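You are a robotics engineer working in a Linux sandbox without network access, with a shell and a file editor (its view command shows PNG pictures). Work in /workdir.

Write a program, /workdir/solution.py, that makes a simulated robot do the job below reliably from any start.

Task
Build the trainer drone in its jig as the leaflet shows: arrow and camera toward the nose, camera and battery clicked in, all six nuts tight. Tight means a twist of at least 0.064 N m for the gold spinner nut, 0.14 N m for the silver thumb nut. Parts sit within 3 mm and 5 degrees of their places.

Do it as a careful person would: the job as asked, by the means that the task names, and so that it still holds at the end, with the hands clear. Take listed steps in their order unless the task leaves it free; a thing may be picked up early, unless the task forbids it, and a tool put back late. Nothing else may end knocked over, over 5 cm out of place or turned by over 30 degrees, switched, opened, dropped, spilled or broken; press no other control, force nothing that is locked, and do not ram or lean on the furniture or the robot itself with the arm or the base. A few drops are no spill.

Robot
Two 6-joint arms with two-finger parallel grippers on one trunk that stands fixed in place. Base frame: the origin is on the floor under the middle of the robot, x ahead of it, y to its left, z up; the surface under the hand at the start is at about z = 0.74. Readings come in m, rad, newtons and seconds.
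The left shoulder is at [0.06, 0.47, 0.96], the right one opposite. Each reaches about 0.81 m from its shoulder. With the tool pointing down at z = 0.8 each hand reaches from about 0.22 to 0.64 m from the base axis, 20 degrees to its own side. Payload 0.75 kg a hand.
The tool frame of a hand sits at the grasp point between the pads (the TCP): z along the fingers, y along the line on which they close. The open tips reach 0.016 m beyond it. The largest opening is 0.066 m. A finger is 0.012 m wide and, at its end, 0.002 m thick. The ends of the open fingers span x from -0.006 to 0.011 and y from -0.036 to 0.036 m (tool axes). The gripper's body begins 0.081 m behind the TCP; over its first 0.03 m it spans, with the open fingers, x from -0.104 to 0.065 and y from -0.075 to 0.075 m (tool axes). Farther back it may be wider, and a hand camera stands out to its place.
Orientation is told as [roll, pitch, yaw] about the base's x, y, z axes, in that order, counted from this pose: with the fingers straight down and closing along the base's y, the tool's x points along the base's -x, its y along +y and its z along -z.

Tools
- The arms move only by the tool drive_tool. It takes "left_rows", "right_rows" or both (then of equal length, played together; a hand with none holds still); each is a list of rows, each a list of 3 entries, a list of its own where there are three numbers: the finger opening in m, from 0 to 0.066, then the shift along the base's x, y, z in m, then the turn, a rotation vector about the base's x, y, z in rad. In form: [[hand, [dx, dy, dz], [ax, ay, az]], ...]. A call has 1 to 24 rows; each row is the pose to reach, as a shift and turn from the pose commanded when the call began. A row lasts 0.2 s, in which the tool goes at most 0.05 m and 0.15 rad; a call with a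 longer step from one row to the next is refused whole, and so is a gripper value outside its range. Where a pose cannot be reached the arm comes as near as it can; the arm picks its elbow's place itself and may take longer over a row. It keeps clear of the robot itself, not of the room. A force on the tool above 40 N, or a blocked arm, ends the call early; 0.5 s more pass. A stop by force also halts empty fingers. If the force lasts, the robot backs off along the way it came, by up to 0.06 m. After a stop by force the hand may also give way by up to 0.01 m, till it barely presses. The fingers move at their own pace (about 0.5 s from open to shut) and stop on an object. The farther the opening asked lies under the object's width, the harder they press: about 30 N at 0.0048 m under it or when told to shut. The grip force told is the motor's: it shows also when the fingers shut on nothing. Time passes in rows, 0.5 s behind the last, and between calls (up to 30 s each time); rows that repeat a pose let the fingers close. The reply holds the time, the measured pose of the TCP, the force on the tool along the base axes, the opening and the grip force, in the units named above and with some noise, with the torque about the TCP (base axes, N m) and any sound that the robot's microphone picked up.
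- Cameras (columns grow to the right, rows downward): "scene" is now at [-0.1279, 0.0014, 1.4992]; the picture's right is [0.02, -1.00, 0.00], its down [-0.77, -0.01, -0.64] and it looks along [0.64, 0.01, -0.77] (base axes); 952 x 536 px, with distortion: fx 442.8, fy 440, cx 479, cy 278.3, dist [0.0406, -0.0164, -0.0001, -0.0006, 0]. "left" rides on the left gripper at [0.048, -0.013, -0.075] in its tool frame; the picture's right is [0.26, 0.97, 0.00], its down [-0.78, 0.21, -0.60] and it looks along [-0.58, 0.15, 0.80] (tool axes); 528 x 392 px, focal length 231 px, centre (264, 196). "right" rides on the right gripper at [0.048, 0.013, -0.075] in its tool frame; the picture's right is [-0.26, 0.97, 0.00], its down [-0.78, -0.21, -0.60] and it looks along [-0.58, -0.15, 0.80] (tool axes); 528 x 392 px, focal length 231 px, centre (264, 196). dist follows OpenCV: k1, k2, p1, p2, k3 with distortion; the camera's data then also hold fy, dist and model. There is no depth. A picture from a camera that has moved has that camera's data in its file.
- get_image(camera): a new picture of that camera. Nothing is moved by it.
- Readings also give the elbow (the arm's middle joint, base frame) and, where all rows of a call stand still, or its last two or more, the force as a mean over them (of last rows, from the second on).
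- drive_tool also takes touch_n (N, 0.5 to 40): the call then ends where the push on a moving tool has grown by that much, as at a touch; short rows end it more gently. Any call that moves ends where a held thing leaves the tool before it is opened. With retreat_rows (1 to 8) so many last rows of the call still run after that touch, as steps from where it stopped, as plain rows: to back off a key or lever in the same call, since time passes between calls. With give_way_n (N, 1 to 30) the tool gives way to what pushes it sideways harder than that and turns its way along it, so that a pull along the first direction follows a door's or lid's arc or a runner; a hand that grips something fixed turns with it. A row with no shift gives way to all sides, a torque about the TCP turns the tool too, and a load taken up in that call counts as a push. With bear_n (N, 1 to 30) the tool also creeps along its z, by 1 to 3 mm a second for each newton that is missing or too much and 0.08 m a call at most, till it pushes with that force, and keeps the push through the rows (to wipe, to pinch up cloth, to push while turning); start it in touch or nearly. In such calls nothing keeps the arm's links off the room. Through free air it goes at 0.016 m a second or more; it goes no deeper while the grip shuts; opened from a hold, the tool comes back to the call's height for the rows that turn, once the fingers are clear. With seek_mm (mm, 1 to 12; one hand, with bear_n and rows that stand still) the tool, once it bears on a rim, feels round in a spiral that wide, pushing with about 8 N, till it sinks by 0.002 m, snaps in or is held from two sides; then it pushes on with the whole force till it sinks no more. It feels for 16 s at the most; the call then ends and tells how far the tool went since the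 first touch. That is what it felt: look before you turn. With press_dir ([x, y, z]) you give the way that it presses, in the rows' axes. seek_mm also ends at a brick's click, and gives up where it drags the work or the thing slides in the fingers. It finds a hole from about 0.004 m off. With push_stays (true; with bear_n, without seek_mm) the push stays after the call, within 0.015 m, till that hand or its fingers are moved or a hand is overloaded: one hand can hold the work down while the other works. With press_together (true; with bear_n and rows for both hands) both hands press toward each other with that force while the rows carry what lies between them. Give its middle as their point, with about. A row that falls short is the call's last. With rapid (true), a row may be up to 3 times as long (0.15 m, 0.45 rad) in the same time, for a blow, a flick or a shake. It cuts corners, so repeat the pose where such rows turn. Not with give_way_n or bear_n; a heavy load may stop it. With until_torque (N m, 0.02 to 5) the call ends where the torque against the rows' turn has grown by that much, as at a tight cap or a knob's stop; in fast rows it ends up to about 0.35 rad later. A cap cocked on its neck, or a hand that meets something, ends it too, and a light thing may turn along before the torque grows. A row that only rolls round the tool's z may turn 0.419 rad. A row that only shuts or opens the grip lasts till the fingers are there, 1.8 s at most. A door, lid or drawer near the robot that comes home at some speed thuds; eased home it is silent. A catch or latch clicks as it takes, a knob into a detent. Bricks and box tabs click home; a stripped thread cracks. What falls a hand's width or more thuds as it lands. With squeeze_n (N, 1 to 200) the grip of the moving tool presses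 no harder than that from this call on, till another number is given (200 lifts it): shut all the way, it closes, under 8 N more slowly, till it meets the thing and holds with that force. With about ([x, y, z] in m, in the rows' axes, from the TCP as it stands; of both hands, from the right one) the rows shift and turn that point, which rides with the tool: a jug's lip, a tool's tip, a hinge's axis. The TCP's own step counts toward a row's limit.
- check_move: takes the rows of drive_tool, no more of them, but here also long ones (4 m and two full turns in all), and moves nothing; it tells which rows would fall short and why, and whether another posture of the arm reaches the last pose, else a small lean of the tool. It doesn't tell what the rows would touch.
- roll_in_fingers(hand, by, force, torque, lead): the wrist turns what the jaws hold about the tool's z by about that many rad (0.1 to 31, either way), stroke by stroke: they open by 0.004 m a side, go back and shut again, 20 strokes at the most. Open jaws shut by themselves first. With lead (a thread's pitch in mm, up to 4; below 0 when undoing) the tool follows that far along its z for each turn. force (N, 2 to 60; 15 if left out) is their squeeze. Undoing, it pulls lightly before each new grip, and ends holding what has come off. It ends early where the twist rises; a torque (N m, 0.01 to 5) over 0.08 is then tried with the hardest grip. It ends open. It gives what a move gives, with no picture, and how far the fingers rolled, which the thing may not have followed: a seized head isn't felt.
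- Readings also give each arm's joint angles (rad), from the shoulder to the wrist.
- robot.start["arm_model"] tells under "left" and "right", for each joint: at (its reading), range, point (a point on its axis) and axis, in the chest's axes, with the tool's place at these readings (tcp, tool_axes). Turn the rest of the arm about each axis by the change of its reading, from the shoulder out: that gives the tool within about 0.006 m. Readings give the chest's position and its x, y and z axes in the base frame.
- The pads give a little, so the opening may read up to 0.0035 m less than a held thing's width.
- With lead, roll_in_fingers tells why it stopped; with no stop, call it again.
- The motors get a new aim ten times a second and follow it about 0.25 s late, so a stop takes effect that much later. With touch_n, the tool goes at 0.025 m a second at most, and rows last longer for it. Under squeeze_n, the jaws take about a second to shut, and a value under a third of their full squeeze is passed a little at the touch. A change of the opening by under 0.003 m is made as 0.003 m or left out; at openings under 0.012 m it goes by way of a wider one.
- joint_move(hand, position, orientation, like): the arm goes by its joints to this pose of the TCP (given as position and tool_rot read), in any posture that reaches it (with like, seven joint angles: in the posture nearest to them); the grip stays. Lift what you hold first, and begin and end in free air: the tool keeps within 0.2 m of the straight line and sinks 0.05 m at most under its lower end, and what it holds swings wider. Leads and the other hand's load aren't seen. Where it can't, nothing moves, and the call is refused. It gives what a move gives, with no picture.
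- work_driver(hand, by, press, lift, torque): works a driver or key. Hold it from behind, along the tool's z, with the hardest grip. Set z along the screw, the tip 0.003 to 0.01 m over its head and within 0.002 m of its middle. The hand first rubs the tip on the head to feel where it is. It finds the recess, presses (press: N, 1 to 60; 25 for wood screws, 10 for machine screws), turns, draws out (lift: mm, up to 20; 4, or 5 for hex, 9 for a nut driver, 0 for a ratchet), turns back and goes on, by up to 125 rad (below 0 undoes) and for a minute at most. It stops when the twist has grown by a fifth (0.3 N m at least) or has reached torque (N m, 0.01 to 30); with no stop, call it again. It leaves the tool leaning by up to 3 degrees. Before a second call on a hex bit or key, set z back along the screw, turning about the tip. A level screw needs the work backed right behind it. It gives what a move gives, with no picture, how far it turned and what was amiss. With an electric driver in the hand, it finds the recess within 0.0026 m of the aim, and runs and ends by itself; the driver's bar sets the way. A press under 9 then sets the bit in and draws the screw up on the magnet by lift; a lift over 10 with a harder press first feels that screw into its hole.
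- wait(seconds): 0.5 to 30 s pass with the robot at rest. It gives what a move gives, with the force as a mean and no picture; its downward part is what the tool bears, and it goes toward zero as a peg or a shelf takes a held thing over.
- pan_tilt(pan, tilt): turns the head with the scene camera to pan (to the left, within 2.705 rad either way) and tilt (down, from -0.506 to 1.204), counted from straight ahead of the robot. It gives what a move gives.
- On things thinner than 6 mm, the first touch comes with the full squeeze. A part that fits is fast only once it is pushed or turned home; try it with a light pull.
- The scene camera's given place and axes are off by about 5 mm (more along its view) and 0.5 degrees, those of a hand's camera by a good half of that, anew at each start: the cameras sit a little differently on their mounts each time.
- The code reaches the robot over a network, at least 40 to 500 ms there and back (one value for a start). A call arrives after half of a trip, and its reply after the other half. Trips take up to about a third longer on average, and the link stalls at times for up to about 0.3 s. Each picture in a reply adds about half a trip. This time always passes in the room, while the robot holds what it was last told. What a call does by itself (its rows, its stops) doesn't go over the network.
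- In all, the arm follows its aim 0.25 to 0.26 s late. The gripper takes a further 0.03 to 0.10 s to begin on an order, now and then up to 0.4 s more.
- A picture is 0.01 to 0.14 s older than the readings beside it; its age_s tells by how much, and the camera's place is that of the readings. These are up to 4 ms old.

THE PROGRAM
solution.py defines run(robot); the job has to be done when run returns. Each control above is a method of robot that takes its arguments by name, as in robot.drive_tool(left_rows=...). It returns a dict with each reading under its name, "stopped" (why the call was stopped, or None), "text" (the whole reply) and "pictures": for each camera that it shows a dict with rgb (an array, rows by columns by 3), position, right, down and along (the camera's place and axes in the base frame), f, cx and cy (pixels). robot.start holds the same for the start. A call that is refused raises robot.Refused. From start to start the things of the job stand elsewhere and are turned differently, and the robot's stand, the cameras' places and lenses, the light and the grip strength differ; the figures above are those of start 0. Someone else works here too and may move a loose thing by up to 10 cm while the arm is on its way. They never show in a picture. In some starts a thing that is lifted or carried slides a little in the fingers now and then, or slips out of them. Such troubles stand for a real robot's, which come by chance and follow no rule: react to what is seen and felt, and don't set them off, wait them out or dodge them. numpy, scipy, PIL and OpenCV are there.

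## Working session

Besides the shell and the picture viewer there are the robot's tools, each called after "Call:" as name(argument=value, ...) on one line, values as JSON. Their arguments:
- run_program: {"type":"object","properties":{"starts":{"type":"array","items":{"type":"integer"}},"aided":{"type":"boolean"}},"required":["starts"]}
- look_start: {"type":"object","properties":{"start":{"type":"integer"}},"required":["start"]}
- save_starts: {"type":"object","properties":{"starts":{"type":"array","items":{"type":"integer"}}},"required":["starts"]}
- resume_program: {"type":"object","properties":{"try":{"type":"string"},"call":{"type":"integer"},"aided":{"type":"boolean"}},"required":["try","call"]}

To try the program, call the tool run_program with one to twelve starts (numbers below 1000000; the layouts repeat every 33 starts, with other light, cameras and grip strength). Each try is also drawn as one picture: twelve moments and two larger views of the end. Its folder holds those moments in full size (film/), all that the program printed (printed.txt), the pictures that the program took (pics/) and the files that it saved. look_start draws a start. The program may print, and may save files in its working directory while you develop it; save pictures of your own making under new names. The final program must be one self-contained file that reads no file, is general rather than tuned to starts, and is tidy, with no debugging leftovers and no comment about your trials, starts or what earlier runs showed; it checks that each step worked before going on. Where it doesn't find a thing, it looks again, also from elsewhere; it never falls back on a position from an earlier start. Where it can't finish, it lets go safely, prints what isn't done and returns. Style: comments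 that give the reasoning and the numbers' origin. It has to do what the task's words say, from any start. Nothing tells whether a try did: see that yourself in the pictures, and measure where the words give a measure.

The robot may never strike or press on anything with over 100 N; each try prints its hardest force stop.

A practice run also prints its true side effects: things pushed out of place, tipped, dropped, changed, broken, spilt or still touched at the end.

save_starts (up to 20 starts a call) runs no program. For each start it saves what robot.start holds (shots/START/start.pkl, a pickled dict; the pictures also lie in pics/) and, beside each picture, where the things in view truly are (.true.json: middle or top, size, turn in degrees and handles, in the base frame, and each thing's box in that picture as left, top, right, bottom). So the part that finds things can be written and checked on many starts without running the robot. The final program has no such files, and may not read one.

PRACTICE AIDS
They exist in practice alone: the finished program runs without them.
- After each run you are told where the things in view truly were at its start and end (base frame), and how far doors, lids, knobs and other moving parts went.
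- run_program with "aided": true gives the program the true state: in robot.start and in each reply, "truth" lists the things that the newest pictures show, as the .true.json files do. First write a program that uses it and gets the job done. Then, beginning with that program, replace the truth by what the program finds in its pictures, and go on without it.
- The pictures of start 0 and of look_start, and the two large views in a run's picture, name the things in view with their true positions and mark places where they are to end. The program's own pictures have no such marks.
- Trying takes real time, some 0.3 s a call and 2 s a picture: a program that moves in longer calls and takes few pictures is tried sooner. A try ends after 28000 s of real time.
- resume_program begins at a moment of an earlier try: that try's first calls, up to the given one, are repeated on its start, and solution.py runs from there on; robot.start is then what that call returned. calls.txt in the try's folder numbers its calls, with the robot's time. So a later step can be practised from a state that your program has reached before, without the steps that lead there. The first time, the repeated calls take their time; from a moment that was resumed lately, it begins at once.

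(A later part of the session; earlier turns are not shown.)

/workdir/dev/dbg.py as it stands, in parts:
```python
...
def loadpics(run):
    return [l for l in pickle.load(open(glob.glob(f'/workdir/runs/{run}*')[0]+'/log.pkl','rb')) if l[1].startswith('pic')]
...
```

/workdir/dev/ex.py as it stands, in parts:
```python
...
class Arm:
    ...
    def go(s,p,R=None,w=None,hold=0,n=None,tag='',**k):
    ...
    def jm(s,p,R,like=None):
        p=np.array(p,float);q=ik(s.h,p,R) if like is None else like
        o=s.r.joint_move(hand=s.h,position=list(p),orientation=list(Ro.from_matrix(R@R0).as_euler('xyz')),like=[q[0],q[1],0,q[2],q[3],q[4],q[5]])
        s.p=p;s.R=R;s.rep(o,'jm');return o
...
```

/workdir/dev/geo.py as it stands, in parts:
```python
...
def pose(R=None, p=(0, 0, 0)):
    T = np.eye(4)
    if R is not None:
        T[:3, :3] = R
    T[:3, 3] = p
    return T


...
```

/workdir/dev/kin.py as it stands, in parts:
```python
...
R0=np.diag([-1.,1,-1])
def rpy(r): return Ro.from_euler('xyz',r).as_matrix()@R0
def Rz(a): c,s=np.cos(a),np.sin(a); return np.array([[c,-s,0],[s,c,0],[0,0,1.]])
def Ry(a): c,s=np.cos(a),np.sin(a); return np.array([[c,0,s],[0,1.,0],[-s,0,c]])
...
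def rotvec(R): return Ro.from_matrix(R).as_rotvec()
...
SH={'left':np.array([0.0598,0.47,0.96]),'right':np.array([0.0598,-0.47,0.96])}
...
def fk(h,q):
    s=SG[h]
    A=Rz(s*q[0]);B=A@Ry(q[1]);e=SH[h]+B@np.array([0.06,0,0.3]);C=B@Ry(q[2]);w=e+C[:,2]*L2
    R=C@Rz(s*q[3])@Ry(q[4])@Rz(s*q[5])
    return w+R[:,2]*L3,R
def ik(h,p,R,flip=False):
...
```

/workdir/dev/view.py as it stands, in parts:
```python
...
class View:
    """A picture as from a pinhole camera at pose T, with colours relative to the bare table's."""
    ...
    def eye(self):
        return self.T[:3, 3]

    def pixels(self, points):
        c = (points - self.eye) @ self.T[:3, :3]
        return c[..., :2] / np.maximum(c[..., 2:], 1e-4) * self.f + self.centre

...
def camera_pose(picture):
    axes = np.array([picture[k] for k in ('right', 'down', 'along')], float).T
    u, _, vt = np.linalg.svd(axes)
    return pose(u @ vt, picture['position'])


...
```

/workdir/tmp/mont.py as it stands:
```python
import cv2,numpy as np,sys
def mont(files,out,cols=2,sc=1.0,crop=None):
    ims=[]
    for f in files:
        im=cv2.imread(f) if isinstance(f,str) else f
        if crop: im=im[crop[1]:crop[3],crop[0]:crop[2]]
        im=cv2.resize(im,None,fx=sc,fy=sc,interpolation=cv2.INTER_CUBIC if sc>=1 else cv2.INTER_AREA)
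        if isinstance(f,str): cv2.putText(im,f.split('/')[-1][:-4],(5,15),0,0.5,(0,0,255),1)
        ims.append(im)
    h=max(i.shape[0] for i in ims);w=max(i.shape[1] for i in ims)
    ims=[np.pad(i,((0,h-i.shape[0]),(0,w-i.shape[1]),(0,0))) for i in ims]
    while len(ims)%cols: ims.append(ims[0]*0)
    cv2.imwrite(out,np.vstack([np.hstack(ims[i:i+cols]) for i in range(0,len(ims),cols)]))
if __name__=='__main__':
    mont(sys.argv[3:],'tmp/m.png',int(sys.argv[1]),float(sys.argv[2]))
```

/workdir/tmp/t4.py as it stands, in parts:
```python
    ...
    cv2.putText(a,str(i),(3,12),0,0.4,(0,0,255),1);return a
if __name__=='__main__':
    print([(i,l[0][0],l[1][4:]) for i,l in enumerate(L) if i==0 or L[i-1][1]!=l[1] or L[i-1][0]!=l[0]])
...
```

```bash
cd /workdir; cat > tmp/t12.py <<'E'
import pickle,numpy as np,sys
np.set_printoptions(precision=1,suppress=True,linewidth=200)
D=pickle.load(open('runs/007_start0/d.pkl','rb'))
for d in(0.52,0.72):
    L=[x for x in D if x[0]=='right' and x[1]==d]
    print(d,np.round(L[0][3],2).tolist())
    for a,b in zip(L[:35],L[1:36]):
        print(b[2],'dc',' '.join('%5.1f'%x for x in (b[3]-a[3])*1e3),'| dq',' '.join('%4.0f'%x for x in (b[4]-a[4])*1e3),'| e',' '.join('%4.0f'%x for x in (b[4]-b[3])*1e3),'|',np.array(b[7]))
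E
python3 tmp/t12.py
```

```text
0.52 [0.33, 0.67, 1.2, 0.04, 1.27, -0.3]
1 dc   5.0   0.0   0.0   5.0   0.0   0.0 | dq    3    0    0   11   -5    0 | e   -2    8   11   -1   -4    3 | [-0.9 -1.4  3.4]
2 dc   2.0   0.0   0.0   2.0   0.0   0.0 | dq    2    2    0    1    0   -3 | e   -2   10   11   -2   -4    0 | [-9.8 -3.7  0.8]
3 dc  -2.0   0.0   0.0  -2.0   0.0   0.0 | dq    0    0    0    0    2   -4 | e    0   10   11    0   -2   -4 | [-19.1  -6.6   0.1]
4 dc -60.0   0.0   0.0 -80.0   0.0   0.0 | dq  -57    0    0  -82   -2    2 | e    3   10   11   -2   -4   -2 | [1.2 0.6 3.4]
5 dc  -5.0   0.0   0.0  -5.0   0.0   0.0 | dq   -6    0    1   -3    0    2 | e    2   10   12    0   -4    0 | [0.3 0.1 2.7]
6 dc  -2.0   0.0   0.0  -2.0   0.0   0.0 | dq   -1    0    0    0    0    0 | e    3   10   12    2   -4    0 | [-8.9 -1.9  1. ]
7 dc  35.0   0.0   0.0  42.0   0.0   0.0 | dq   31    2   -1   33    0    2 | e   -1   12   11   -7   -4    2 | [-1.1 -0.9  3.2]
8 dc   0.0 -39.0   0.0   0.0  40.0   0.0 | dq    2   -2    0    2   37    1 | e    1   49   11   -5   -7    3 | [ 5.3  1.7 -7.2]
9 dc   0.0  -6.5   0.0   0.0   5.0   0.0 | dq    0   -4    0    0    8    0 | e    1   51   11   -5   -4    3 | [ 1.7 -0.1 -8.4]
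10 dc   0.0  -2.6   0.0   0.0   2.0   0.0 | dq    0   -1   -2    0    2    0 | e    1   53    9   -5   -4    3 | [ 5.8  1.2 -7.2]
11 dc   0.0   2.6   0.0   0.0  -2.0   0.0 | dq    0   -2    0    0    2    0 | e    1   48    9   -5    0    3 | [11.5  3.1 -5.2]
12 dc   0.0  78.0   0.0   0.0 -80.0   0.0 | dq    0   38    0    0  -70    0 | e    1    8    9   -5   10    3 | [-17.8  -6.2   1.6]
13 dc   0.0   6.5   0.0   0.0  -5.0   0.0 | dq    0    6   -2    0   -9    0 | e    1    8    7   -5    6    3 | [-9.2 -3.4  3.6]
14 dc   0.0   2.6   0.0   0.0  -2.0   0.0 | dq    0    1    0    2   -2    0 | e    1    6    7   -3    6    3 | [-10.7  -3.8   4.1]
15 dc   0.0 -45.5   0.0   0.0  42.0   0.0 | dq    0   -5    0    1   35   -1 | e    1   47    7   -2   -1    2 | [21.9  6.9 -5.3]
16 dc   0.0   0.0  30.0   0.0   0.0  40.0 | dq    0   -2   31    0   -3   31 | e    1   45    8   -2   -4   -7 | [23.   7.6 -4.2]
17 dc   0.0   0.0   5.0   0.0   0.0   5.0 | dq    0   -1    2   -1    0    9 | e    1   44    5   -3   -4   -3 | [10.8  4.3 -4.3]
18 dc   0.0   0.0   2.0   0.0   0.0   2.0 | dq    0    0    0    0    0    1 | e    1   44    3   -3   -4   -4 | [19.5  5.5 -2.3]
19 dc   0.0   0.0  -2.0   0.0   0.0  -2.0 | dq    0   -2    2    0    0    0 | e    1   42    7   -3   -4   -2 | [10.2  3.7 -3.6]
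20 dc   0.0   0.0 -60.0   0.0   0.0 -80.0 | dq    0   -2  -59    0    3  -75 | e    1   40    8   -3   -1    3 | [-7.9 -2.6 -6.3]
21 dc   0.0   0.0  -5.0   0.0   0.0  -5.0 | dq    0    0   -7    3    0   -8 | e    1   40    6    0   -1    0 | [-9.5 -1.5 -5.4]
22 dc   0.0   0.0  -2.0   0.0   0.0  -2.0 | dq    0   -2   -2    0    2    0 | e    1   38    6    0    1    2 | [-5.8 -2.1 -5.1]
23 dc   0.0   0.0  35.0   0.0   0.0  42.0 | dq    0    2   26   -2    2   40 | e    1   40   -3   -2    3    0 | [16.3  5.2 -0.9]
24 dc -29.8  72.5 -37.1  35.0  42.8  35.1 | dq  -26   39  -17   32   30   35 | e    5    6   17   -5  -10   -0 | [-21.1  -6.2   0.1]
25 dc  -3.5   3.6  -5.8   0.4   3.0   4.5 | dq   -6    6   -9    3    6    0 | e    2    8   14   -2   -7   -5 | [-21.3  -5.9   0. ]
26 dc  -1.1   2.3  -0.4   4.4   0.5   2.4 | dq   -1    4   -5    5    6    0 | e    2   10    9   -2   -1   -7 | [-17.9  -4.6  -0.2]
27 dc  -5.2   2.8  -5.5   4.6   5.5   0.8 | dq   -6    5   -7    6    5    3 | e    2   12    8   -0   -2   -5 | [-20.5  -5.4   1. ]
28 dc  20.7 -58.0  45.9 -42.1 -39.9 -34.6 | dq   14  -17   38  -39  -37  -31 | e   -5   53   -0    3    1   -1 | [24.   5.6 -4.5]
29 dc   4.0  -1.9   4.3  -2.8  -3.0  -4.7 | dq    5   -2    2   -3    0    0 | e   -4   53   -3    3    4    4 | [24.4  6.9 -3.8]
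30 dc   0.6  -3.5   1.2  -4.8  -2.9  -5.9 | dq    2   -5    9   -9  -10   -7 | e   -3   52    5   -2   -3    3 | [22.8  5.7 -3.9]
31 dc   1.1  -5.8   4.8  -2.9  -4.9  -3.6 | dq    0   -7    3    0   -2   -5 | e   -4   50    3    1    0    1 | [24.1  7.9 -3.2]
32 dc  26.6 -81.6 -33.0  45.4 -38.1  37.2 | dq   26  -89  -16   42  -35   31 | e   -4   43   20   -2    3   -5 | [ 3.1  0.3 -6.4]
33 dc   6.0  -4.7  -2.9   2.5  -5.3   0.5 | dq    6    0   -8    2   -2    5 | e   -4   48   15   -3    6   -1 | [ 1.2 -0.4 -6.9]
34 dc   4.3  -4.7  -4.8   1.9  -4.8   1.4 | dq    5   -7   -4    1  -10   -2 | e   -4   45   16   -4    1   -4 | [ 2.  -0.9 -6.7]
35 dc   2.2  -2.5  -3.2   0.7  -2.4   0.0 | dq    3   -4   -5    2   -9    2 | e   -3   44   14   -2   -5   -2 | [16.9  5.9 -1.3]
0.72 [0.25, 0.99, 0.86, 0.67, 0.52, -0.81]
1 dc   5.0   0.0   0.0   5.0   0.0   0.0 | dq    7    0    0   -3   -4    7 | e    1   13    6  -19    0   14 | [-3.3 -1.7  2.7]
2 dc   2.0   0.0   0.0   2.0   0.0   0.0 | dq    0    0    2   35   -2  -35 | e   -1   13    8   14   -2  -21 | [4.5 0.7 2.5]
3 dc  -2.0   0.0   0.0  -2.0   0.0   0.0 | dq    0    2    5  -16   -3   14 | e    1   15   13    0   -5   -7 | [ 1.3 -0.6  2.5]
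4 dc -60.0   0.0   0.0 -80.0   0.0   0.0 | dq  -58   -2    2  -82    3    9 | e    3   13   15   -2   -2    2 | [-23.1  -3.1   2.9]
5 dc  -5.0   0.0   0.0  -5.0   0.0   0.0 | dq   -5    0   -4  -11    2    5 | e    3   13   11   -8    0    7 | [-20.1  -2.7   1.9]
6 dc  -2.0   0.0   0.0  -2.0   0.0   0.0 | dq   -2    0   -2    0    0    0 | e    3   13    9   -6    0    7 | [-18.6  -3.    3.2]
7 dc  35.0   0.0   0.0  42.0   0.0   0.0 | dq   28    2   -3   46    4  -10 | e   -4   15    6   -2    4   -3 | [-4.3 -1.3  2.6]
8 dc   0.0 -39.0   0.0   0.0  40.0   0.0 | dq    2   -2    5    3   29   -2 | e   -2   52   11    1   -7   -5 | [28.6  5.3 -7.5]
9 dc   0.0  -6.5   0.0   0.0   5.0   0.0 | dq    0   -2    0   -8    7   11 | e   -2   57   11   -7   -5    6 | [ 8.2  1.2 -7.8]
10 dc   0.0  -2.6   0.0   0.0   2.0   0.0 | dq    0   -5    0   15    2  -20 | e   -2   54   11    8   -5  -14 | [28.2  4.9 -6.7]
11 dc   0.0   2.6   0.0   0.0  -2.0   0.0 | dq    0   -2    2    0    0    0 | e   -2   50   13    8   -3  -14 | [16.8  3.1 -6.7]
12 dc   0.0  78.0   0.0   0.0 -80.0   0.0 | dq    0   28   10    7  -82   -7 | e   -2   -0   23   15   -5  -21 | [-7.4 -1.7  4.3]
13 dc   0.0   6.5   0.0   0.0  -5.0   0.0 | dq    0   11    0    2   -4    0 | e   -2    4   23   17   -4  -21 | [-13.2  -3.5   6.1]
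14 dc   0.0   2.6   0.0   0.0  -2.0   0.0 | dq    0    7   -5    2    0   -1 | e   -2    9   18   19   -2  -22 | [-23.1  -4.1   5. ]
15 dc   0.0 -45.5   0.0   0.0  42.0   0.0 | dq    2   -2   -7  -25   41   28 | e   -0   52   11   -6   -3    6 | [ 4.3  1.  -6.9]
16 dc   0.0   0.0  30.0   0.0   0.0  40.0 | dq    0    2   12   -3    5   36 | e   -0   54   -7   -9    2    2 | [23.7  5.6 -8.1]
17 dc   0.0   0.0   5.0   0.0   0.0   5.0 | dq    0   -2    4    5    0   -1 | e   -0   52   -8   -4    2   -4 | [24.3  5.2 -7.7]
18 dc   0.0   0.0   2.0   0.0   0.0   2.0 | dq    0    0    2    5    3   -2 | e   -0   52   -8    1    5   -8 | [15.1  4.  -5.5]
19 dc   0.0   0.0  -2.0   0.0   0.0  -2.0 | dq    0   -2    0   -1    2    3 | e   -0   50   -6    0    7   -3 | [ 0.7 -0.3 -4.3]
20 dc   0.0   0.0 -60.0   0.0   0.0 -80.0 | dq    0   -3  -39    0   -3  -80 | e   -0   47   15    0    4   -3 | [-3.2 -0.2 -4. ]
21 dc   0.0   0.0  -5.0   0.0   0.0  -5.0 | dq    0    0   -7   -7   -2    2 | e   -0   47   13   -7    2    4 | [-6.3 -1.7 -3.6]
22 dc   0.0   0.0  -2.0   0.0   0.0  -2.0 | dq    0   -2   -5   -4    0    1 | e   -0   45   10  -11    2    7 | [ 1.9  0.  -5.9]
23 dc   0.0   0.0  35.0   0.0   0.0  42.0 | dq    0    2   26   16    0   23 | e   -0   47    1    5    2  -12 | [24.4  4.6 -4.4]
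24 dc -22.4  63.6 -38.0 -47.1  37.6 -38.9 | dq  -23   36  -45  -51   43  -29 | e   -1   20   -6    1    8   -2 | [-27.3  -3.7   3.8]
25 dc  -1.8   5.9  -2.2  -0.5   3.9  -4.3 | dq   -2    0   -2    0    2   -6 | e   -1   14   -5    2    6   -3 | [-2.6 -0.2  4.8]
26 dc  -2.2   1.3  -2.5  -2.6   6.0  -5.2 | dq    0    4   -2  -22    9   12 | e    1   16   -5  -18    9   14 | [-27.7  -5.    4.7]
27 dc  -3.7   1.2  -4.1  -4.6   0.5  -2.3 | dq   -5    2   -1   17    2  -20 | e    0   17   -2    4   10   -4 | [0.9 1.  3.4]
28 dc  23.3 -72.0  42.4  34.9 -39.5  47.9 | dq   23  -30   41   19  -44   59 | e   -0   59   -3  -12    6    7 | [30.   4.9 -8.3]
29 dc   0.1  -2.2   2.0   2.4  -5.2   2.6 | dq    0   -2    2    2   -3    5 | e   -0   59   -3  -13    8   10 | [18.6  2.7 -7.2]
30 dc   5.3  -3.5   2.5   1.5  -4.9   3.9 | dq    3   -7    9   10  -11   -9 | e   -3   56    3   -4    2   -3 | [19.   3.5 -6.7]
31 dc   1.3  -0.8   0.8   5.5  -2.4   4.9 | dq    2    0    3   11   -9    0 | e   -2   57    6    2   -4   -8 | [30.2  4.  -8.1]
32 dc -29.0  62.3 -32.5  34.9  44.4 -32.2 | dq  -25   11  -17   28   41  -22 | e    2    5   21   -5   -8    2 | [-27.2  -2.9   5.3]
33 dc  -3.4   1.1  -4.6   2.9   3.3  -1.8 | dq   -3    7  -14    0   10   -2 | e    3   11   12   -8   -1    2 | [-27.2  -3.6   4.7]
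34 dc  -2.7   0.3  -4.9   5.4   4.5  -3.0 | dq    0    3  -14   -5    9    9 | e    5   14    2  -19    3   14 | [-16.4  -2.6   2.8]
35 dc  -5.1   0.0  -4.0   4.6   2.0  -5.1 | dq  -10    0    0   26    3  -25 | e    0   14    6    3    4   -6 | [-25.9  -3.6   3.8]
```

```bash
cd /workdir; cp -r runs/007_start0 tmp/r7; cat > solution.py <<'E'
import sys;sys.path.insert(0,'/workdir/dev')
from ex import *
import ex,io,contextlib,time
def run(robot):
  t=time.time()
  with contextlib.redirect_stdout(open('out.txt','w')): run2(robot)
  print('real',t,time.time()-t)
def run2(robot):
  D=[];h='right';a=Arm(robot,h)
  def rec(tag,o):
      p,R=np.array(o[h+'_position']),rpy(o[h+'_tool_rot']);D.append((tag,a.p.copy(),a.R.copy(),p,R,o[h+'_wrist_force'],o['clock'],o['stopped'],o['text']))
  try:
    P=SH[h]+Rz(0.3)@[0.66,0,-0.05];R=Rz(0.6)@Ry(-0.6)@R0
    a.jm(P,R)
    for i in range(8):
        rec('up',a.go(P+[0,0,0.05],hold=2,n=2));rec('down',a.go(P,hold=2,n=2))
    for i in range(25): rec('tiny',a.go(a.p+[0,0,-0.0001],hold=1))
    for i in range(8): rec('zero',a.go(a.p,hold=1))
    for i in range(15): rec('1mm',a.go(a.p+[0,0,-0.001],hold=1))
    for i in range(6):
        a.jm(P+[0,0,0.05],R);rec('jm',a.jm(P,R))
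    for i in range(15): rec('jm1',a.jm(a.p+[0,0,-0.001],R))
    a.jm(P+[0,0,0.05],R);a.jm(P,R)
    for i in range(15): rec('give',a.go(a.p+[0,0,-0.001],hold=1,give_way_n=30))
    a.jm(P+[0,0,0.05],R);a.jm(P,R)
    for i in range(15): rec('touch',a.go(a.p+[0,0,-0.001],hold=1,touch_n=30))
    a.jm(P+[0,0,0.05],R);a.jm(P,R)
    for i in range(15): rec('rapid',a.go(a.p+[0,0,-0.001],hold=1,rapid=True))
    a.jm(P+[0,0,0.15],R);rec('pre',a.jm(P+[0,0,0.1],R))
    for i in range(2): rec('bear',a.go(a.p,hold=0,bear_n=1,press_dir=[0,0,-1]))
    a.jm(P+[0,0,0.05],R);a.jm(P,R)
    for i in range(10): rec('bearside',a.go(a.p+[0,0,-0.001],hold=0,until_torque=4))
  finally: pickle.dump(D,open('d.pkl','wb'))
E
cat > tmp/t13.py <<'E'
import sys;sys.path.insert(0,'dev')
from kin import *
import pickle,glob
D=pickle.load(open(sorted(glob.glob('runs/*/d.pkl'))[-1],'rb'));f=lambda v,w=5:' '.join(f'%{w}.1f'%x for x in v)
for t,pc,Rc,p,R,F,c,st,tx in D:
    print(t,f((p-pc)*1e3),'|',f(rotvec(R@Rc.T)*1e3,3),'|',f((ik('right',p,R)-ik('right',pc,Rc))*1e3),'|',round(c,1),st or '')
E
```

```text
(no output)
```

Call:
run_program(starts=[0])

```text
start 0: the program crashed; ended at 161 s after 143 calls; force stops 0; side effects: none; picture: runs/008_start0/film.png
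truly, at the start (base frame, m): bottom plate middle [0.665, -0.165, 0.767], turned -176.0 degrees; red motor arm middle [0.364, -0.246, 0.76], turned -1.0 degrees; red motor arm middle [0.363, -0.144, 0.76], turned 82.0 degrees; grey motor arm middle [0.422, -0.346, 0.76], turned 76.0 degrees; grey motor arm middle [0.367, -0.516, 0.76], turned 72.0 degrees; clamp plate middle [0.533, -0.26, 0.765], turned -58.0 degrees; autopilot board middle [0.345, -0.029, 0.748], turned -146.0 degrees; battery plate middle [0.642, -0.459, 0.751], turned -84.0 degrees; white propeller middle [0.454, 0.327, 0.764], turned 0.0 degrees; blue propeller middle [0.586, 0.329, 0.764], turned 0.0 degrees; white propeller middle [0.454, 0.191, 0.764], turned 0.0 degrees; blue propeller middle [0.573, 0.205, 0.75], turned 6.0 degrees; yellow camera middle [0.354, 0.054, 0.751], turned 157.0 degrees; silver thumb nut middle [0.408, 0.092, 0.746], turned 147.0 degrees; silver thumb nut middle [0.523, 0.429, 0.746], turned -35.0 degrees; trainer battery middle [0.323, -0.381, 0.756], turned 45.0 degrees
truly, at the end (base frame, m): bottom plate middle [0.665, -0.165, 0.767], turned -176.0 degrees; red motor arm middle [0.364, -0.246, 0.76], turned -1.0 degrees; red motor arm middle [0.363, -0.144, 0.76], turned 82.0 degrees; grey motor arm middle [0.422, -0.346, 0.76], turned 76.0 degrees; grey motor arm middle [0.367, -0.516, 0.76], turned 72.0 degrees; clamp plate middle [0.533, -0.26, 0.765], turned -58.0 degrees; autopilot board middle [0.345, -0.029, 0.748], turned -146.0 degrees; battery plate middle [0.642, -0.459, 0.751], turned -84.0 degrees; white propeller middle [0.454, 0.327, 0.764], turned 0.0 degrees; blue propeller middle [0.586, 0.329, 0.764], turned 0.0 degrees; white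 propeller middle [0.454, 0.191, 0.764], turned 0.0 degrees; blue propeller middle [0.573, 0.205, 0.75], turned 6.0 degrees; yellow camera middle [0.354, 0.054, 0.751], turned 157.0 degrees; silver thumb nut middle [0.408, 0.092, 0.746], turned 147.0 degrees; silver thumb nut middle [0.523, 0.429, 0.746], turned -35.0 degrees; trainer battery middle [0.323, -0.381, 0.756], turned 45.0 degrees
Traceback (most recent call last):
  File "solution.py", line 6, in run
    with contextlib.redirect_stdout(open('out.txt','w')): run2(robot)
                                                          ~~~~^^^^^^^
  File "solution.py", line 29, in run2
    a.jm(P+[0,0,0.15],R);rec('pre',a.jm(P+[0,0,0.1],R))
    ~~~~^^^^^^^^^^^^^^^^
  File "/workdir/dev/ex.py", line 27, in jm
    o=s.r.joint_move(hand=s.h,position=list(p),orientation=list(Ro.from_matrix(R@R0).as_euler('xyz')),like=[q[0],q[1],0,q[2],q[3],q[4],q[5]])
                                                                                                            ~^^^
TypeError: 'NoneType' object is not subscriptable
```

```bash
cd /workdir; python3 tmp/t13.py | cut -c1-90 | awk '{c[$1]++; if(c[$1]<=12) print}'
```

```text
up  -2.6   0.6 -22.9 | -9.5 34.7 2.7 |   1.9  25.2  17.3   0.6  -6.2  -2.8 | 3.3 
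down  -1.9   0.2  -8.3 | -4.5 13.9 -0.2 |   1.4   8.5   7.0  -2.1  -1.3   2.0 | 4.8 
up  -3.4   0.1 -26.5 | -12.1 40.1 1.2 |   2.0  26.6  24.6  -1.2  -9.3  -1.6 | 6.3 
down  -4.5  -0.6 -13.6 | -7.3 24.1 -0.0 |   1.2   7.8  22.4  -1.2  -5.3   0.1 | 7.8 
up  -4.2  -0.3 -28.7 | -11.7 44.0 2.8 |   1.0  26.4  31.3   2.1 -11.4  -5.6 | 9.3 
down  -1.8  -0.0  -6.6 | -3.9 13.1 0.8 |   0.8   6.8   4.8  -1.2   2.0   0.8 | 10.8 
up  -2.7  -0.2 -21.3 | -9.5 34.7 2.7 |   0.5  23.1  15.9   0.8  -2.5  -3.4 | 12.3 
down  -0.6  -0.3  -4.8 | -4.0 11.8 -2.8 |   0.5   8.9  -5.0  -5.3   7.3   7.3 | 13.9 
up  -1.8  -0.0 -21.2 | -8.9 33.9 0.7 |   0.7  26.9   8.9  -0.5  -0.8  -0.2 | 15.4 
down  -0.5  -0.1  -4.7 | -4.7 11.3 -0.3 |   0.6   9.7  -6.9  -4.8   8.6   4.8 | 16.9 
up  -2.4  -0.4 -23.4 | -10.5 36.4 0.7 |   0.6  26.4  16.1  -0.9  -4.5  -1.3 | 18.3 
down  -2.4  -0.6 -10.2 | -4.8 17.3 0.9 |  -0.1   9.5  10.3   0.5  -1.5  -1.8 | 19.8 
up  -3.1  -0.6 -26.6 | -10.1 41.5 4.9 |  -0.7  28.9  20.7   4.4  -5.3  -8.4 | 21.3 
down  -1.0  -0.6  -6.1 | -4.5 13.9 -0.2 |  -0.3   9.8  -3.0  -2.9   7.5   2.8 | 22.8 
up  -2.2  -1.0 -25.7 | -10.3 39.0 0.8 |  -0.8  29.7  16.8   1.2  -5.7  -3.6 | 24.3 
down  -2.0  -1.2  -9.2 | -5.9 19.0 -3.1 |  -0.4  10.4   4.6  -4.3   4.0   5.4 | 25.8 
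tiny  -2.2  -1.2  -9.6 | -5.9 19.0 -3.1 |  -0.3   9.8   7.0  -3.9   2.1   4.9 | 26.9 
tiny  -2.4  -1.1  -9.9 | -5.9 19.0 -3.1 |  -0.0   9.3   9.0  -3.7   0.6   4.7 | 28.1 
tiny  -2.3  -1.0  -9.9 | -5.9 19.0 -1.1 |  -0.3  10.2   7.2  -2.5   2.0   2.2 | 29.1 
tiny  -2.3  -1.0 -10.0 | -5.9 19.0 -2.1 |  -0.1  10.1   7.7  -3.1   1.3   3.5 | 30.3 
tiny  -2.3  -1.0 -10.1 | -5.9 19.0 -2.1 |  -0.1  10.2   7.9  -3.1   1.1   3.4 | 31.3 
tiny  -2.2  -1.1 -10.7 | -5.9 19.0 -1.1 |  -0.5  11.3   7.9  -1.9   0.4   1.3 | 32.4 
tiny  -2.4  -1.1 -11.0 | -5.3 18.2 -2.1 |  -0.3   9.8  12.0  -1.4  -3.4   1.4 | 33.5 
tiny  -2.3  -1.1 -11.0 | -5.3 18.2 -2.1 |  -0.4  10.3  11.2  -1.5  -3.0   1.5 | 34.6 
tiny  -2.3  -1.1 -11.0 | -5.3 18.2 -2.1 |  -0.4  10.3  11.1  -1.5  -3.0   1.5 | 35.8 
tiny  -2.2  -1.1 -11.0 | -5.3 18.2 -2.1 |  -0.4  10.8  10.3  -1.6  -2.6   1.6 | 36.9 
tiny  -2.2  -1.1 -11.0 | -5.3 18.2 -2.1 |  -0.4  10.8  10.2  -1.6  -2.6   1.6 | 38.0 
tiny  -2.2  -1.0 -11.0 | -5.1 20.7 -1.0 |  -0.7  12.9   5.6  -0.9   2.7   1.4 | 39.0 
zero  -3.3  -1.0 -14.3 | -6.6 24.5 -1.5 |   0.0  13.7  13.7  -1.2  -2.4   1.3 | 54.3 
zero  -3.3  -1.0 -14.5 | -6.6 24.5 -1.5 |   0.0  13.9  14.0  -1.0  -2.9   1.1 | 55.4 
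zero  -3.4  -1.0 -14.6 | -7.7 26.2 -1.5 |   0.3  14.8  11.9  -2.7  -0.0   2.7 | 56.5 
zero  -3.4  -1.0 -14.8 | -7.7 26.2 -1.5 |   0.3  15.0  12.3  -2.6  -0.5   2.5 | 57.6 
zero  -3.5  -1.0 -14.7 | -7.7 26.2 -1.5 |   0.3  14.5  13.0  -2.6  -0.7   2.5 | 58.7 
zero  -3.5  -1.0 -14.8 | -7.7 26.2 -1.5 |   0.3  14.6  13.1  -2.5  -0.9   2.4 | 59.8 
zero  -3.5  -1.0 -14.9 | -7.7 26.2 -1.5 |   0.3  14.7  13.3  -2.5  -1.2   2.4 | 60.9 
zero  -3.5  -1.0 -15.0 | -7.7 26.2 -1.5 |   0.3  14.8  13.4  -2.4  -1.4   2.3 | 62.0 
1mm  -3.3  -0.9 -14.1 | -6.6 24.5 -0.5 |   0.0  14.0  12.6  -0.7  -1.3   0.3 | 63.1 
1mm  -3.1  -0.9 -13.2 | -6.7 23.2 -2.0 |   0.4  13.0  11.8  -2.6  -1.3   3.0 | 64.2 
1mm  -2.7  -0.9 -12.4 | -6.2 22.4 0.0 |  -0.3  13.8   7.8  -1.0   1.5   0.4 | 65.3 
1mm  -2.8  -0.9 -11.7 | -6.2 22.4 0.0 |  -0.2  12.8   7.4  -1.4   2.9   1.0 | 66.4 
1mm  -2.4  -0.8 -10.7 | -7.0 20.6 -1.1 |   0.3  12.5   4.8  -4.2   3.7   3.9 | 67.5 
1mm  -2.3  -0.8  -9.9 | -7.0 20.6 -1.1 |   0.3  12.3   2.6  -4.8   6.1   4.7 | 68.7 
1mm  -2.0  -0.6  -9.0 | -4.8 17.3 -1.1 |   0.1  10.6   4.3  -2.2   2.6   2.8 | 69.8 
1mm  -1.9  -0.6  -8.3 | -6.1 16.4 -2.2 |   0.7   9.7   3.5  -5.4   3.1   5.8 | 70.9 
1mm  -1.7  -0.6  -7.7 | -5.0 14.7 -0.2 |   0.1   9.2   3.1  -2.6   2.9   1.9 | 72.0 
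1mm  -1.4  -0.5  -6.9 | -4.6 12.6 -0.8 |   0.2   8.4   2.7  -2.9   1.8   2.5 | 73.1 
1mm  -1.3  -0.5  -6.2 | -4.6 12.6 -0.8 |   0.2   8.2   0.7  -3.5   3.9   3.3 | 74.2 
1mm  -1.8  -0.6  -7.3 | -5.0 14.7 -0.2 |   0.1   8.5   3.1  -2.8   3.6   2.2 | 75.3 
jm  -2.2  -0.5 -15.1 | -7.1 26.6 1.1 |  -0.0  21.8   0.5  -1.1   5.3   0.5 | 80.9 
jm  -2.7  -0.6 -15.6 | -8.8 27.8 -1.5 |   0.9  20.4   4.1  -4.8   3.8   5.1 | 83.0 
jm  -2.7  -0.5 -15.6 | -8.2 28.3 1.1 |   0.4  21.2   2.5  -2.2   5.6   1.4 | 85.1 
jm  -1.4  -0.4 -12.2 | -6.2 22.4 0.0 |   0.0  19.7  -3.9  -2.5   7.1   2.8 | 87.2 
jm  -1.6  -0.3 -12.4 | -6.2 22.4 1.0 |   0.1  19.2  -2.4  -1.7   6.3   1.3 | 89.3 
jm  -2.1  -0.4 -13.5 | -8.0 23.6 -0.6 |   0.9  18.6   1.8  -4.4   3.8   3.8 | 91.4 
jm1  -2.6  -0.7 -14.1 | -6.6 24.5 -1.5 |   0.3  16.9   7.1  -2.1   0.9   2.8 | 92.3 
jm1  -2.5  -0.7 -13.2 | -6.6 24.5 -1.5 |   0.2  16.6   4.5  -2.8   3.6   3.8 | 93.2 
jm1  -2.2  -0.6 -12.2 | -6.2 22.4 -2.0 |   0.4  15.7   3.7  -3.2   3.1   4.6 | 94.1 
jm1  -2.4  -0.6 -13.3 | -7.3 24.1 -2.0 |   0.7  17.1   3.9  -4.3   3.1   5.2 | 95.0 
jm1  -2.5  -0.6 -12.6 | -7.3 24.1 -2.0 |   0.7  16.1   3.5  -4.7   4.5   5.8 | 95.9 
jm1  -2.1  -0.5 -11.5 | -6.2 22.4 0.0 |   0.2  16.2   0.3  -2.5   6.4   2.8 | 96.8 
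jm1  -2.4  -0.7 -12.1 | -6.7 23.2 -2.0 |   0.4  15.5   3.3  -4.1   4.5   5.3 | 97.7 
jm1  -2.4  -0.7 -11.3 | -7.0 20.6 -1.1 |   0.5  13.3   5.5  -4.0   2.3   3.6 | 98.6 
jm1  -2.4  -0.7 -10.5 | -7.0 20.6 -1.1 |   0.5  12.6   4.1  -4.5   4.3   4.4 | 99.5 
jm1  -2.0  -0.6  -9.5 | -5.9 19.0 -1.1 |   0.3  12.3   1.9  -3.7   4.9   4.2 | 100.4 
jm1  -1.7  -0.5  -9.4 | -6.1 16.4 -2.2 |   0.8  11.9   3.2  -5.0   1.3   5.3 | 101.3 
jm1  -1.6  -0.4  -8.6 | -5.5 16.9 0.3 |   0.2  12.4  -0.5  -2.9   5.5   2.4 | 102.2 
give  -2.6  -0.8 -15.8 | -8.8 27.8 -1.5 |   0.5  20.9   3.7  -4.6   3.7   4.5 | 108.1 
give  -2.2  -0.7 -14.8 | -7.7 26.2 -1.5 |   0.3  20.8   1.4  -3.8   4.4   4.3 | 109.2 
give  -2.2  -0.7 -14.0 | -5.9 25.0 -0.9 |  -0.2  19.2   2.5  -1.2   3.7   2.2 | 110.3 
give  -1.8  -0.4 -12.9 | -6.7 23.2 -2.0 |   0.7  19.1  -0.8  -4.3   4.9   5.7 | 111.3 
give  -1.9  -0.5 -12.3 | -6.7 23.2 -2.0 |   0.6  18.0  -0.8  -4.5   6.0   6.0 | 112.4 
give  -2.4  -0.5 -13.5 | -7.3 24.1 -2.0 |   0.9  17.6   3.6  -4.4   2.9   5.4 | 113.7 
give  -2.3  -0.4 -12.6 | -7.3 24.1 -2.0 |   1.0  17.4   1.0  -5.2   5.6   6.6 | 114.8 
give  -2.0  -0.4 -11.7 | -6.2 22.4 0.0 |   0.3  17.1  -0.7  -2.7   6.5   3.0 | 115.9 
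give  -2.2  -0.5 -12.6 | -7.0 20.6 -1.1 |   0.8  15.8   5.2  -3.6   0.1   3.2 | 117.0 
give  -2.3  -0.6 -11.9 | -7.0 20.6 -1.1 |   0.6  14.6   5.1  -3.9   1.4   3.5 | 118.1 
give  -2.1  -0.5 -10.9 | -7.0 20.6 -1.1 |   0.7  14.7   1.5  -4.8   4.7   4.9 | 119.2 
give  -2.2  -0.4 -11.3 | -5.9 19.0 -1.1 |   0.7  13.6   5.6  -2.8   0.0   2.9 | 120.3 
touch  -2.3  -0.3 -16.0 | -7.7 26.2 -1.5 |   1.0  21.8   3.6  -3.5   1.1   4.1 | 126.8 
touch  -2.8  -0.7 -17.0 | -8.0 29.6 -2.4 |   0.6  22.3   4.9  -3.5   2.6   5.1 | 127.9 
touch  -2.7  -0.7 -16.1 | -7.6 27.5 -0.9 |   0.3  20.8   5.4  -2.3   1.9   2.5 | 129.0 
touch  -3.2  -0.6 -17.7 | -8.6 30.4 -1.4 |   0.8  22.4   6.8  -3.3   1.7   3.9 | 130.1 
touch  -3.1  -0.6 -16.9 | -8.1 28.3 -0.9 |   0.7  20.8   7.9  -2.6   0.3   2.7 | 131.1 
touch  -2.9  -0.5 -16.0 | -7.0 26.7 -0.9 |   0.6  19.8   7.4  -1.7  -0.1   2.2 | 132.2 
touch  -3.0  -0.5 -15.2 | -8.3 27.0 -1.5 |   1.1  18.9   5.9  -4.4   2.5   4.9 | 133.3 
touch  -2.9  -0.7 -14.3 | -8.4 25.7 -1.0 |   0.8  17.6   5.7  -4.4   2.9   4.1 | 134.4 
touch  -2.9  -0.6 -13.4 | -7.3 24.1 -0.0 |   0.5  15.8   6.7  -2.6   2.2   2.0 | 135.6 
touch  -1.8  -0.4 -12.0 | -7.0 20.6 -1.1 |   0.8  17.2   0.5  -4.4   3.3   4.4 | 136.7 
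touch  -2.0  -0.5 -12.1 | -7.0 20.6 -1.1 |   0.7  16.3   2.4  -4.1   2.2   3.9 | 137.8 
touch  -2.5  -0.5 -12.6 | -6.5 19.8 0.9 |   0.4  14.5   8.1  -1.1  -1.7  -0.8 | 138.9 
rapid  -2.4  -0.5 -16.7 | -8.8 27.8 -0.5 |   0.8  23.2   2.5  -3.9   2.9   3.2 | 145.4 
rapid  -2.2  -0.5 -15.8 | -7.0 26.7 -0.9 |   0.3  22.3   2.0  -2.1   2.8   2.8 | 146.5 
rapid  -2.1  -0.5 -14.9 | -7.0 26.7 -0.9 |   0.3  22.0  -0.5  -2.8   5.6   3.8 | 147.6 
rapid  -3.0  -0.5 -17.2 | -9.4 28.7 -1.5 |   1.3  21.8   6.5  -4.9   0.8   4.7 | 148.7 
rapid  -3.2  -0.8 -17.2 | -8.3 27.0 0.5 |   0.3  19.8  11.1  -1.1  -2.6  -0.8 | 149.8 
rapid  -3.3  -0.9 -16.4 | -8.3 27.0 0.5 |   0.2  18.6  10.7  -1.4  -1.0  -0.4 | 150.9 
rapid  -3.2  -0.9 -15.4 | -8.3 27.0 0.5 |   0.1  18.1   8.1  -2.1   1.9   0.6 | 152.0 
rapid  -3.0  -0.9 -14.4 | -8.3 27.0 0.5 |   0.0  18.1   4.7  -2.9   5.2   1.8 | 153.1 
rapid  -2.4  -0.5 -13.9 | -6.2 22.4 0.0 |   0.3  17.5   6.1  -0.9  -0.4   0.4 | 154.2 
rapid  -2.8  -0.6 -14.8 | -7.3 24.0 2.0 |   0.1  18.2   7.1  -0.4   0.3  -2.1 | 155.3 
rapid  -2.9  -0.7 -14.1 | -7.3 24.1 -0.0 |   0.4  16.6   7.6  -2.1   0.7   1.2 | 156.4 
rapid  -3.0  -0.8 -13.2 | -7.3 24.1 -0.0 |   0.2  15.3   7.2  -2.5   2.4   1.7 | 157.5 
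```

```bash
cd /workdir; cat > tmp/t14.py <<'E'
import sys;sys.path.insert(0,'dev')
import pickle,numpy as np
from kin import *
np.set_printoptions(precision=1,suppress=True,linewidth=200)
for s in(0,1):
  D=pickle.load(open(f'runs/007_start{s}/d.pkl','rb'))
  for h in('left','right'):
    for d in(0.40,0.52,0.575,0.64,0.72):
        L=[x for x in D if x[0]==h and x[1]==d];E=[[[],[]] for j in range(6)];dr=np.zeros(6)
        for a,b in zip(L[:-1],L[1:]):
            dc=b[3]-a[3]
            for j in range(6):
                if abs(dc[j])>(0.05 if j==1 else 0.02): dr[j]=np.sign(dc[j])
                elif dc[j]*dr[j]<=0: dr[j]=0
                if dr[j]: E[j][int(dr[j]>0)].append((b[4]-b[3])[j]*1e3)
        print(s,h[0],d,np.round(L[0][3][[1,2,4]]*10),' | '.join('%4.0f %4.0f s%2.0f'%(np.mean(e[0]),np.mean(e[1]),np.sqrt((np.var(e[0])+np.var(e[1]))/2)) for e in E))
E
python3 tmp/t14.py; python3 - <<'E'
import sys;sys.path.insert(0,'/workdir/dev')
from dbg import *
L=loadpics('007_start0');print([(i,l[0],l[1]) for i,l in enumerate(L)]);print({k:v for k,v in L[0][2].items() if k!='rgb'})
ims=[np.clip((l[2]['rgb'][...,::-1]/255.)**0.55*255,0,255).astype(np.uint8) for l in L if 'other' in l[1]]
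mont(ims,'/workdir/tmp/m.png',4,0.8)
E
```

```text
0 l 0.4 [ 3. 18. 10.]    2   -2 s 2 |   40    4 s 2 |   10    0 s 3 |    1   -2 s 3 |    4   -3 s 3 |    1   -1 s 3
0 l 0.52 [ 7. 12. 13.]    3   -1 s 1 |   53    6 s 3 |    9    3 s 5 |    2   -2 s 2 |    4   -5 s 3 |    2   -2 s 3
0 l 0.575 [ 9.  7. 15.]    4   -1 s 1 |   57   10 s 4 |    2    3 s 6 |    2   -2 s 2 |    6   -2 s 5 |    5   -1 s 3
0 l 0.64 [ 8. 11.  8.]    2   -2 s 1 |   54    8 s 3 |   10    1 s 5 |   -0   -3 s 3 |    6   -1 s 3 |    2   -3 s 3
0 l 0.72 [10.  9.  5.]    3   -1 s 1 |   58    9 s 3 |    9    1 s 8 |   -3   -7 s 7 |    4   -1 s 5 |    2   -2 s 7
0 r 0.4 [ 3. 18. 10.]    2   -2 s 2 |   41    6 s 2 |   10   -1 s 2 |    1   -3 s 2 |    5   -5 s 3 |    2   -1 s 3
0 r 0.52 [ 7. 12. 13.]    3   -3 s 1 |   51    8 s 3 |   10    2 s 4 |    0   -2 s 2 |    2   -5 s 3 |    1   -3 s 2
0 r 0.575 [ 9.  7. 15.]    3   -3 s 2 |   51   11 s 3 |   12    3 s 6 |    1   -3 s 2 |    1   -4 s 6 |    3   -2 s 2
0 r 0.64 [ 8. 11.  8.]    2   -2 s 2 |   53    9 s 2 |   10   -0 s 5 |   -1   -4 s 5 |    5   -1 s 5 |    4   -3 s 4
0 r 0.72 [10.  9.  5.]    2   -2 s 2 |   60   12 s 4 |    6   -2 s 6 |   -2   -6 s 6 |    3    1 s 5 |    2   -4 s 7
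1 l 0.4 [ 3. 18. 10.]    2   -3 s 2 |   41    4 s 2 |    9   -2 s 2 |    1   -3 s 3 |    5   -5 s 3 |    2   -1 s 3
1 l 0.52 [ 7. 12. 13.]    3   -2 s 1 |   54    7 s 2 |   10    1 s 4 |    1   -3 s 2 |    3   -5 s 4 |    2   -1 s 3
1 l 0.575 [ 9.  7. 15.]    3   -3 s 1 |   56   11 s 3 |    7    2 s 6 |    1   -3 s 2 |    3   -2 s 4 |    3   -3 s 3
1 l 0.64 [ 8. 11.  8.]    2   -2 s 1 |   56    8 s 1 |    8   -0 s 4 |    1   -4 s 3 |    7   -2 s 4 |    2   -3 s 3
1 l 0.72 [10.  9.  5.]    2   -2 s 1 |   61   10 s 1 |    9   -3 s 4 |   -2   -9 s 5 |    7    0 s 3 |    3    1 s 5
1 r 0.4 [ 3. 18. 10.]    2   -2 s 2 |   37    6 s 2 |   11   -2 s 2 |   -0   -4 s 2 |    5   -4 s 2 |    2   -2 s 3
1 r 0.52 [ 7. 12. 13.]    3   -1 s 1 |   49    8 s 2 |   11    1 s 4 |    1   -2 s 2 |    5   -5 s 2 |    4   -2 s 3
1 r 0.575 [ 9.  7. 15.]    3   -3 s 1 |   53   10 s 3 |    8    1 s 6 |    1   -4 s 2 |    4   -5 s 5 |    4   -5 s 2
1 r 0.64 [ 8. 11.  8.]    3   -3 s 1 |   51    9 s 2 |    9    0 s 3 |    1   -3 s 3 |    7   -2 s 4 |    3   -3 s 3
1 r 0.72 [10.  9.  5.]    2   -2 s 1 |   57   12 s 2 |   10   -3 s 4 |   -3   -6 s 5 |    7   -1 s 4 |    2   -1 s 5
[(0, 'right', 'pic own 0.066100'), (1, 'right', 'pic own 0.050100'), (2, 'right', 'pic own 0.035000'), (3, 'right', 'pic own 0.019900'), (4, 'right', 'pic own 0.010100'), (5, 'right', 'pic own 0.000000'), (6, 'left', 'pic other'), (7, 'left', 'pic other'), (8, 'left', 'pic other'), (9, 'left', 'pic other'), (10, 'left', 'pic other'), (11, 'left', 'pic other'), (12, 'left', 'pic other'), (13, 'left', 'pic other'), (14, 'left', 'pic other'), (15, 'left', 'pic other'), (16, 'left', 'pic other'), (17, 'left', 'pic other'), (18, 'left', 'pic own 0.066100'), (19, 'left', 'pic own 0.050100'), (20, 'left', 'pic own 0.035000'), (21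, 'left', 'pic own 0.019900'), (22, 'left', 'pic own 0.010100'), (23, 'left', 'pic own 0.000000')]
{'position': array([ 0.2029, -0.4068,  0.9046]), 'right': array([0.2533, 0.9674, 0.0009]), 'down': array([ 0.7764, -0.2039,  0.5964]), 'along': array([ 0.5771, -0.1504, -0.8026]), 'f': 231.2, 'cx': 264.0, 'cy': 196.0, 'age_s': 0.044}
```

View /workdir/tmp/m.png

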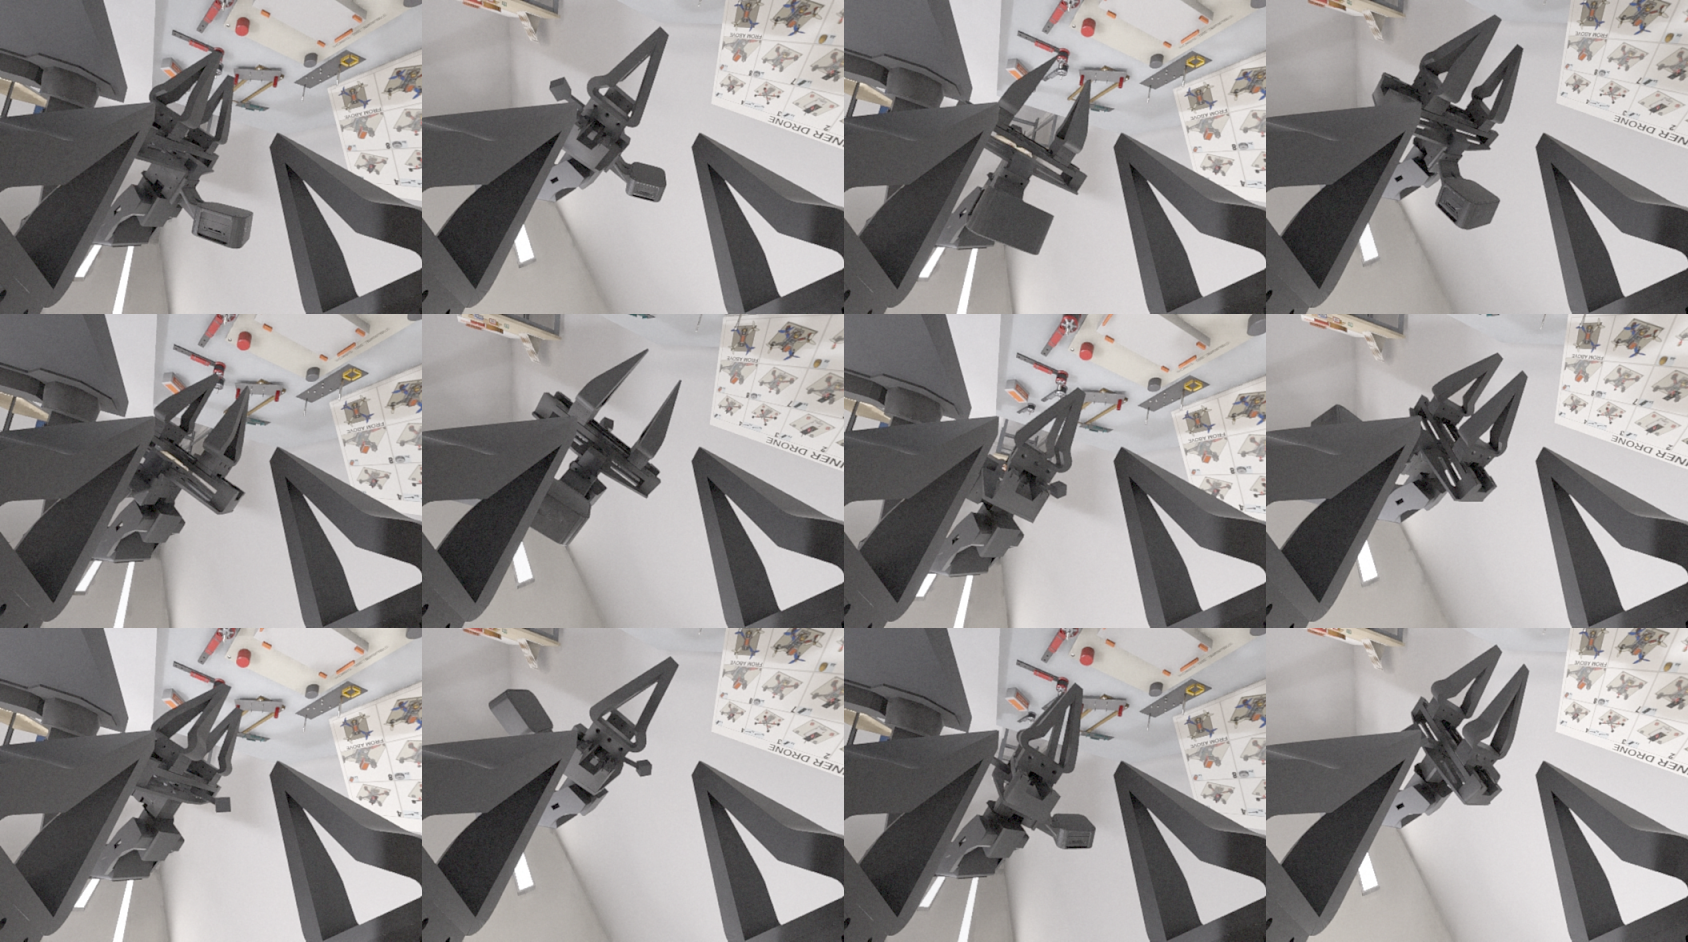

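```bash
cd /workdir; cat > tmp/t15.py <<'E'
import sys;sys.path.insert(0,'dev');sys.path.insert(0,'tmp')
from dbg import *
import kin
LL=pickle.load(open('runs/007_start0/log.pkl','rb'))
X={'left':([0.0241,-0.0012,0.0058,-0.0581,0.0011,0.017],[-0.001,-0.0017,0.003,-0.0008,-0.0075,-0.017]),'right':([-0.0209,-0.0005,-0.0026,0.0372,0.045,0.0048],[0.0025,-0.002,0.001,0.0026,-0.0031,0.0048])}
def true(h,m):
    q=kin.ik(h,m[0],m[1]);pp,R=kin.fk(h,q+X[h][0]);return pose(R,pp)
def cam(l):
    h=l[0];T=pose(l[3][1],l[3][0]);m=inv(T)@camera_pose(l[2]);y=np.array(X[h][1]);return pose(rot(y[3:]),y[:3])@m
VS=[]
for a,b in zip(LL[:-1],LL[1:]):
    if a[1]=='pic other': VS.append(View(a[2],np.array([152,152,154.]),inv(true('right',b[2]))@true('left',a[3])@cam(a)))
OWN=[(l[0],float(l[1].split()[-1]),View(l[2],np.array([152,152,154.]),cam(l))) for l in LL if l[1].startswith('pic own')]
def rect(v,ax,val,r0,r1,s=3.2):
    a=np.arange(r0[0],r0[1],1/s);z=np.arange(r1[1],r1[0],-1/s);A,Z=np.meshgrid(a,z);C=np.full_like(A,val)
    g=np.stack([A,C,Z] if ax==1 else [C,A,Z],-1)/1000
    im=cv2.remap(v.image,v.pixels(g).astype(np.float32),None,cv2.INTER_CUBIC);im=np.clip(np.clip(im[...,::-1],0,9)**.6*200,0,255).astype(np.uint8).copy()
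    for x in range(r0[0],r0[1],10):
        if x%20==0: cv2.putText(im,str(x),(int((x-r0[0])*s)+2,10),0,0.35,(0,0,255),1)
        for y in range(r1[0],r1[1]+1,10): cv2.drawMarker(im,(int((x-r0[0])*s),int((r1[1]-y)*s)),(0,255,0) if x and y else (255,0,255),0,4)
    return im
if __name__=='__main__':
    print([(i,(v.eye*1000).round()) for i,v in enumerate(VS)])
    mont([rect(VS[1],1,20*np.sign(VS[1].eye[1]),(-130,90),(-170,30)),rect(VS[9],1,20*np.sign(VS[9].eye[1]),(-130,90),(-170,30)),rect(VS[5],0,0,(-110,110),(-170,30)),rect(VS[2],0,0,(-110,110),(-170,30))],'tmp/m.png',2,1)
E
python3 tmp/t15.py
```

```text
[(0, array([-121.,  169.,  -51.])), (1, array([ -7., 202.,  -9.])), (2, array([-201.,   33.,  -51.])), (3, array([-147.,  135.,  -11.])), (4, array([-166., -116.,  -50.])), (5, array([-200.,    0.,   -3.])), (6, array([ -27., -197.,  -43.])), (7, array([-134., -148.,   -5.])), (8, array([ 115., -166.,  -50.])), (9, array([   4., -200.,  -13.])), (10, array([ 34., 199., -52.])), (11, array([137., 144., -14.]))]
```

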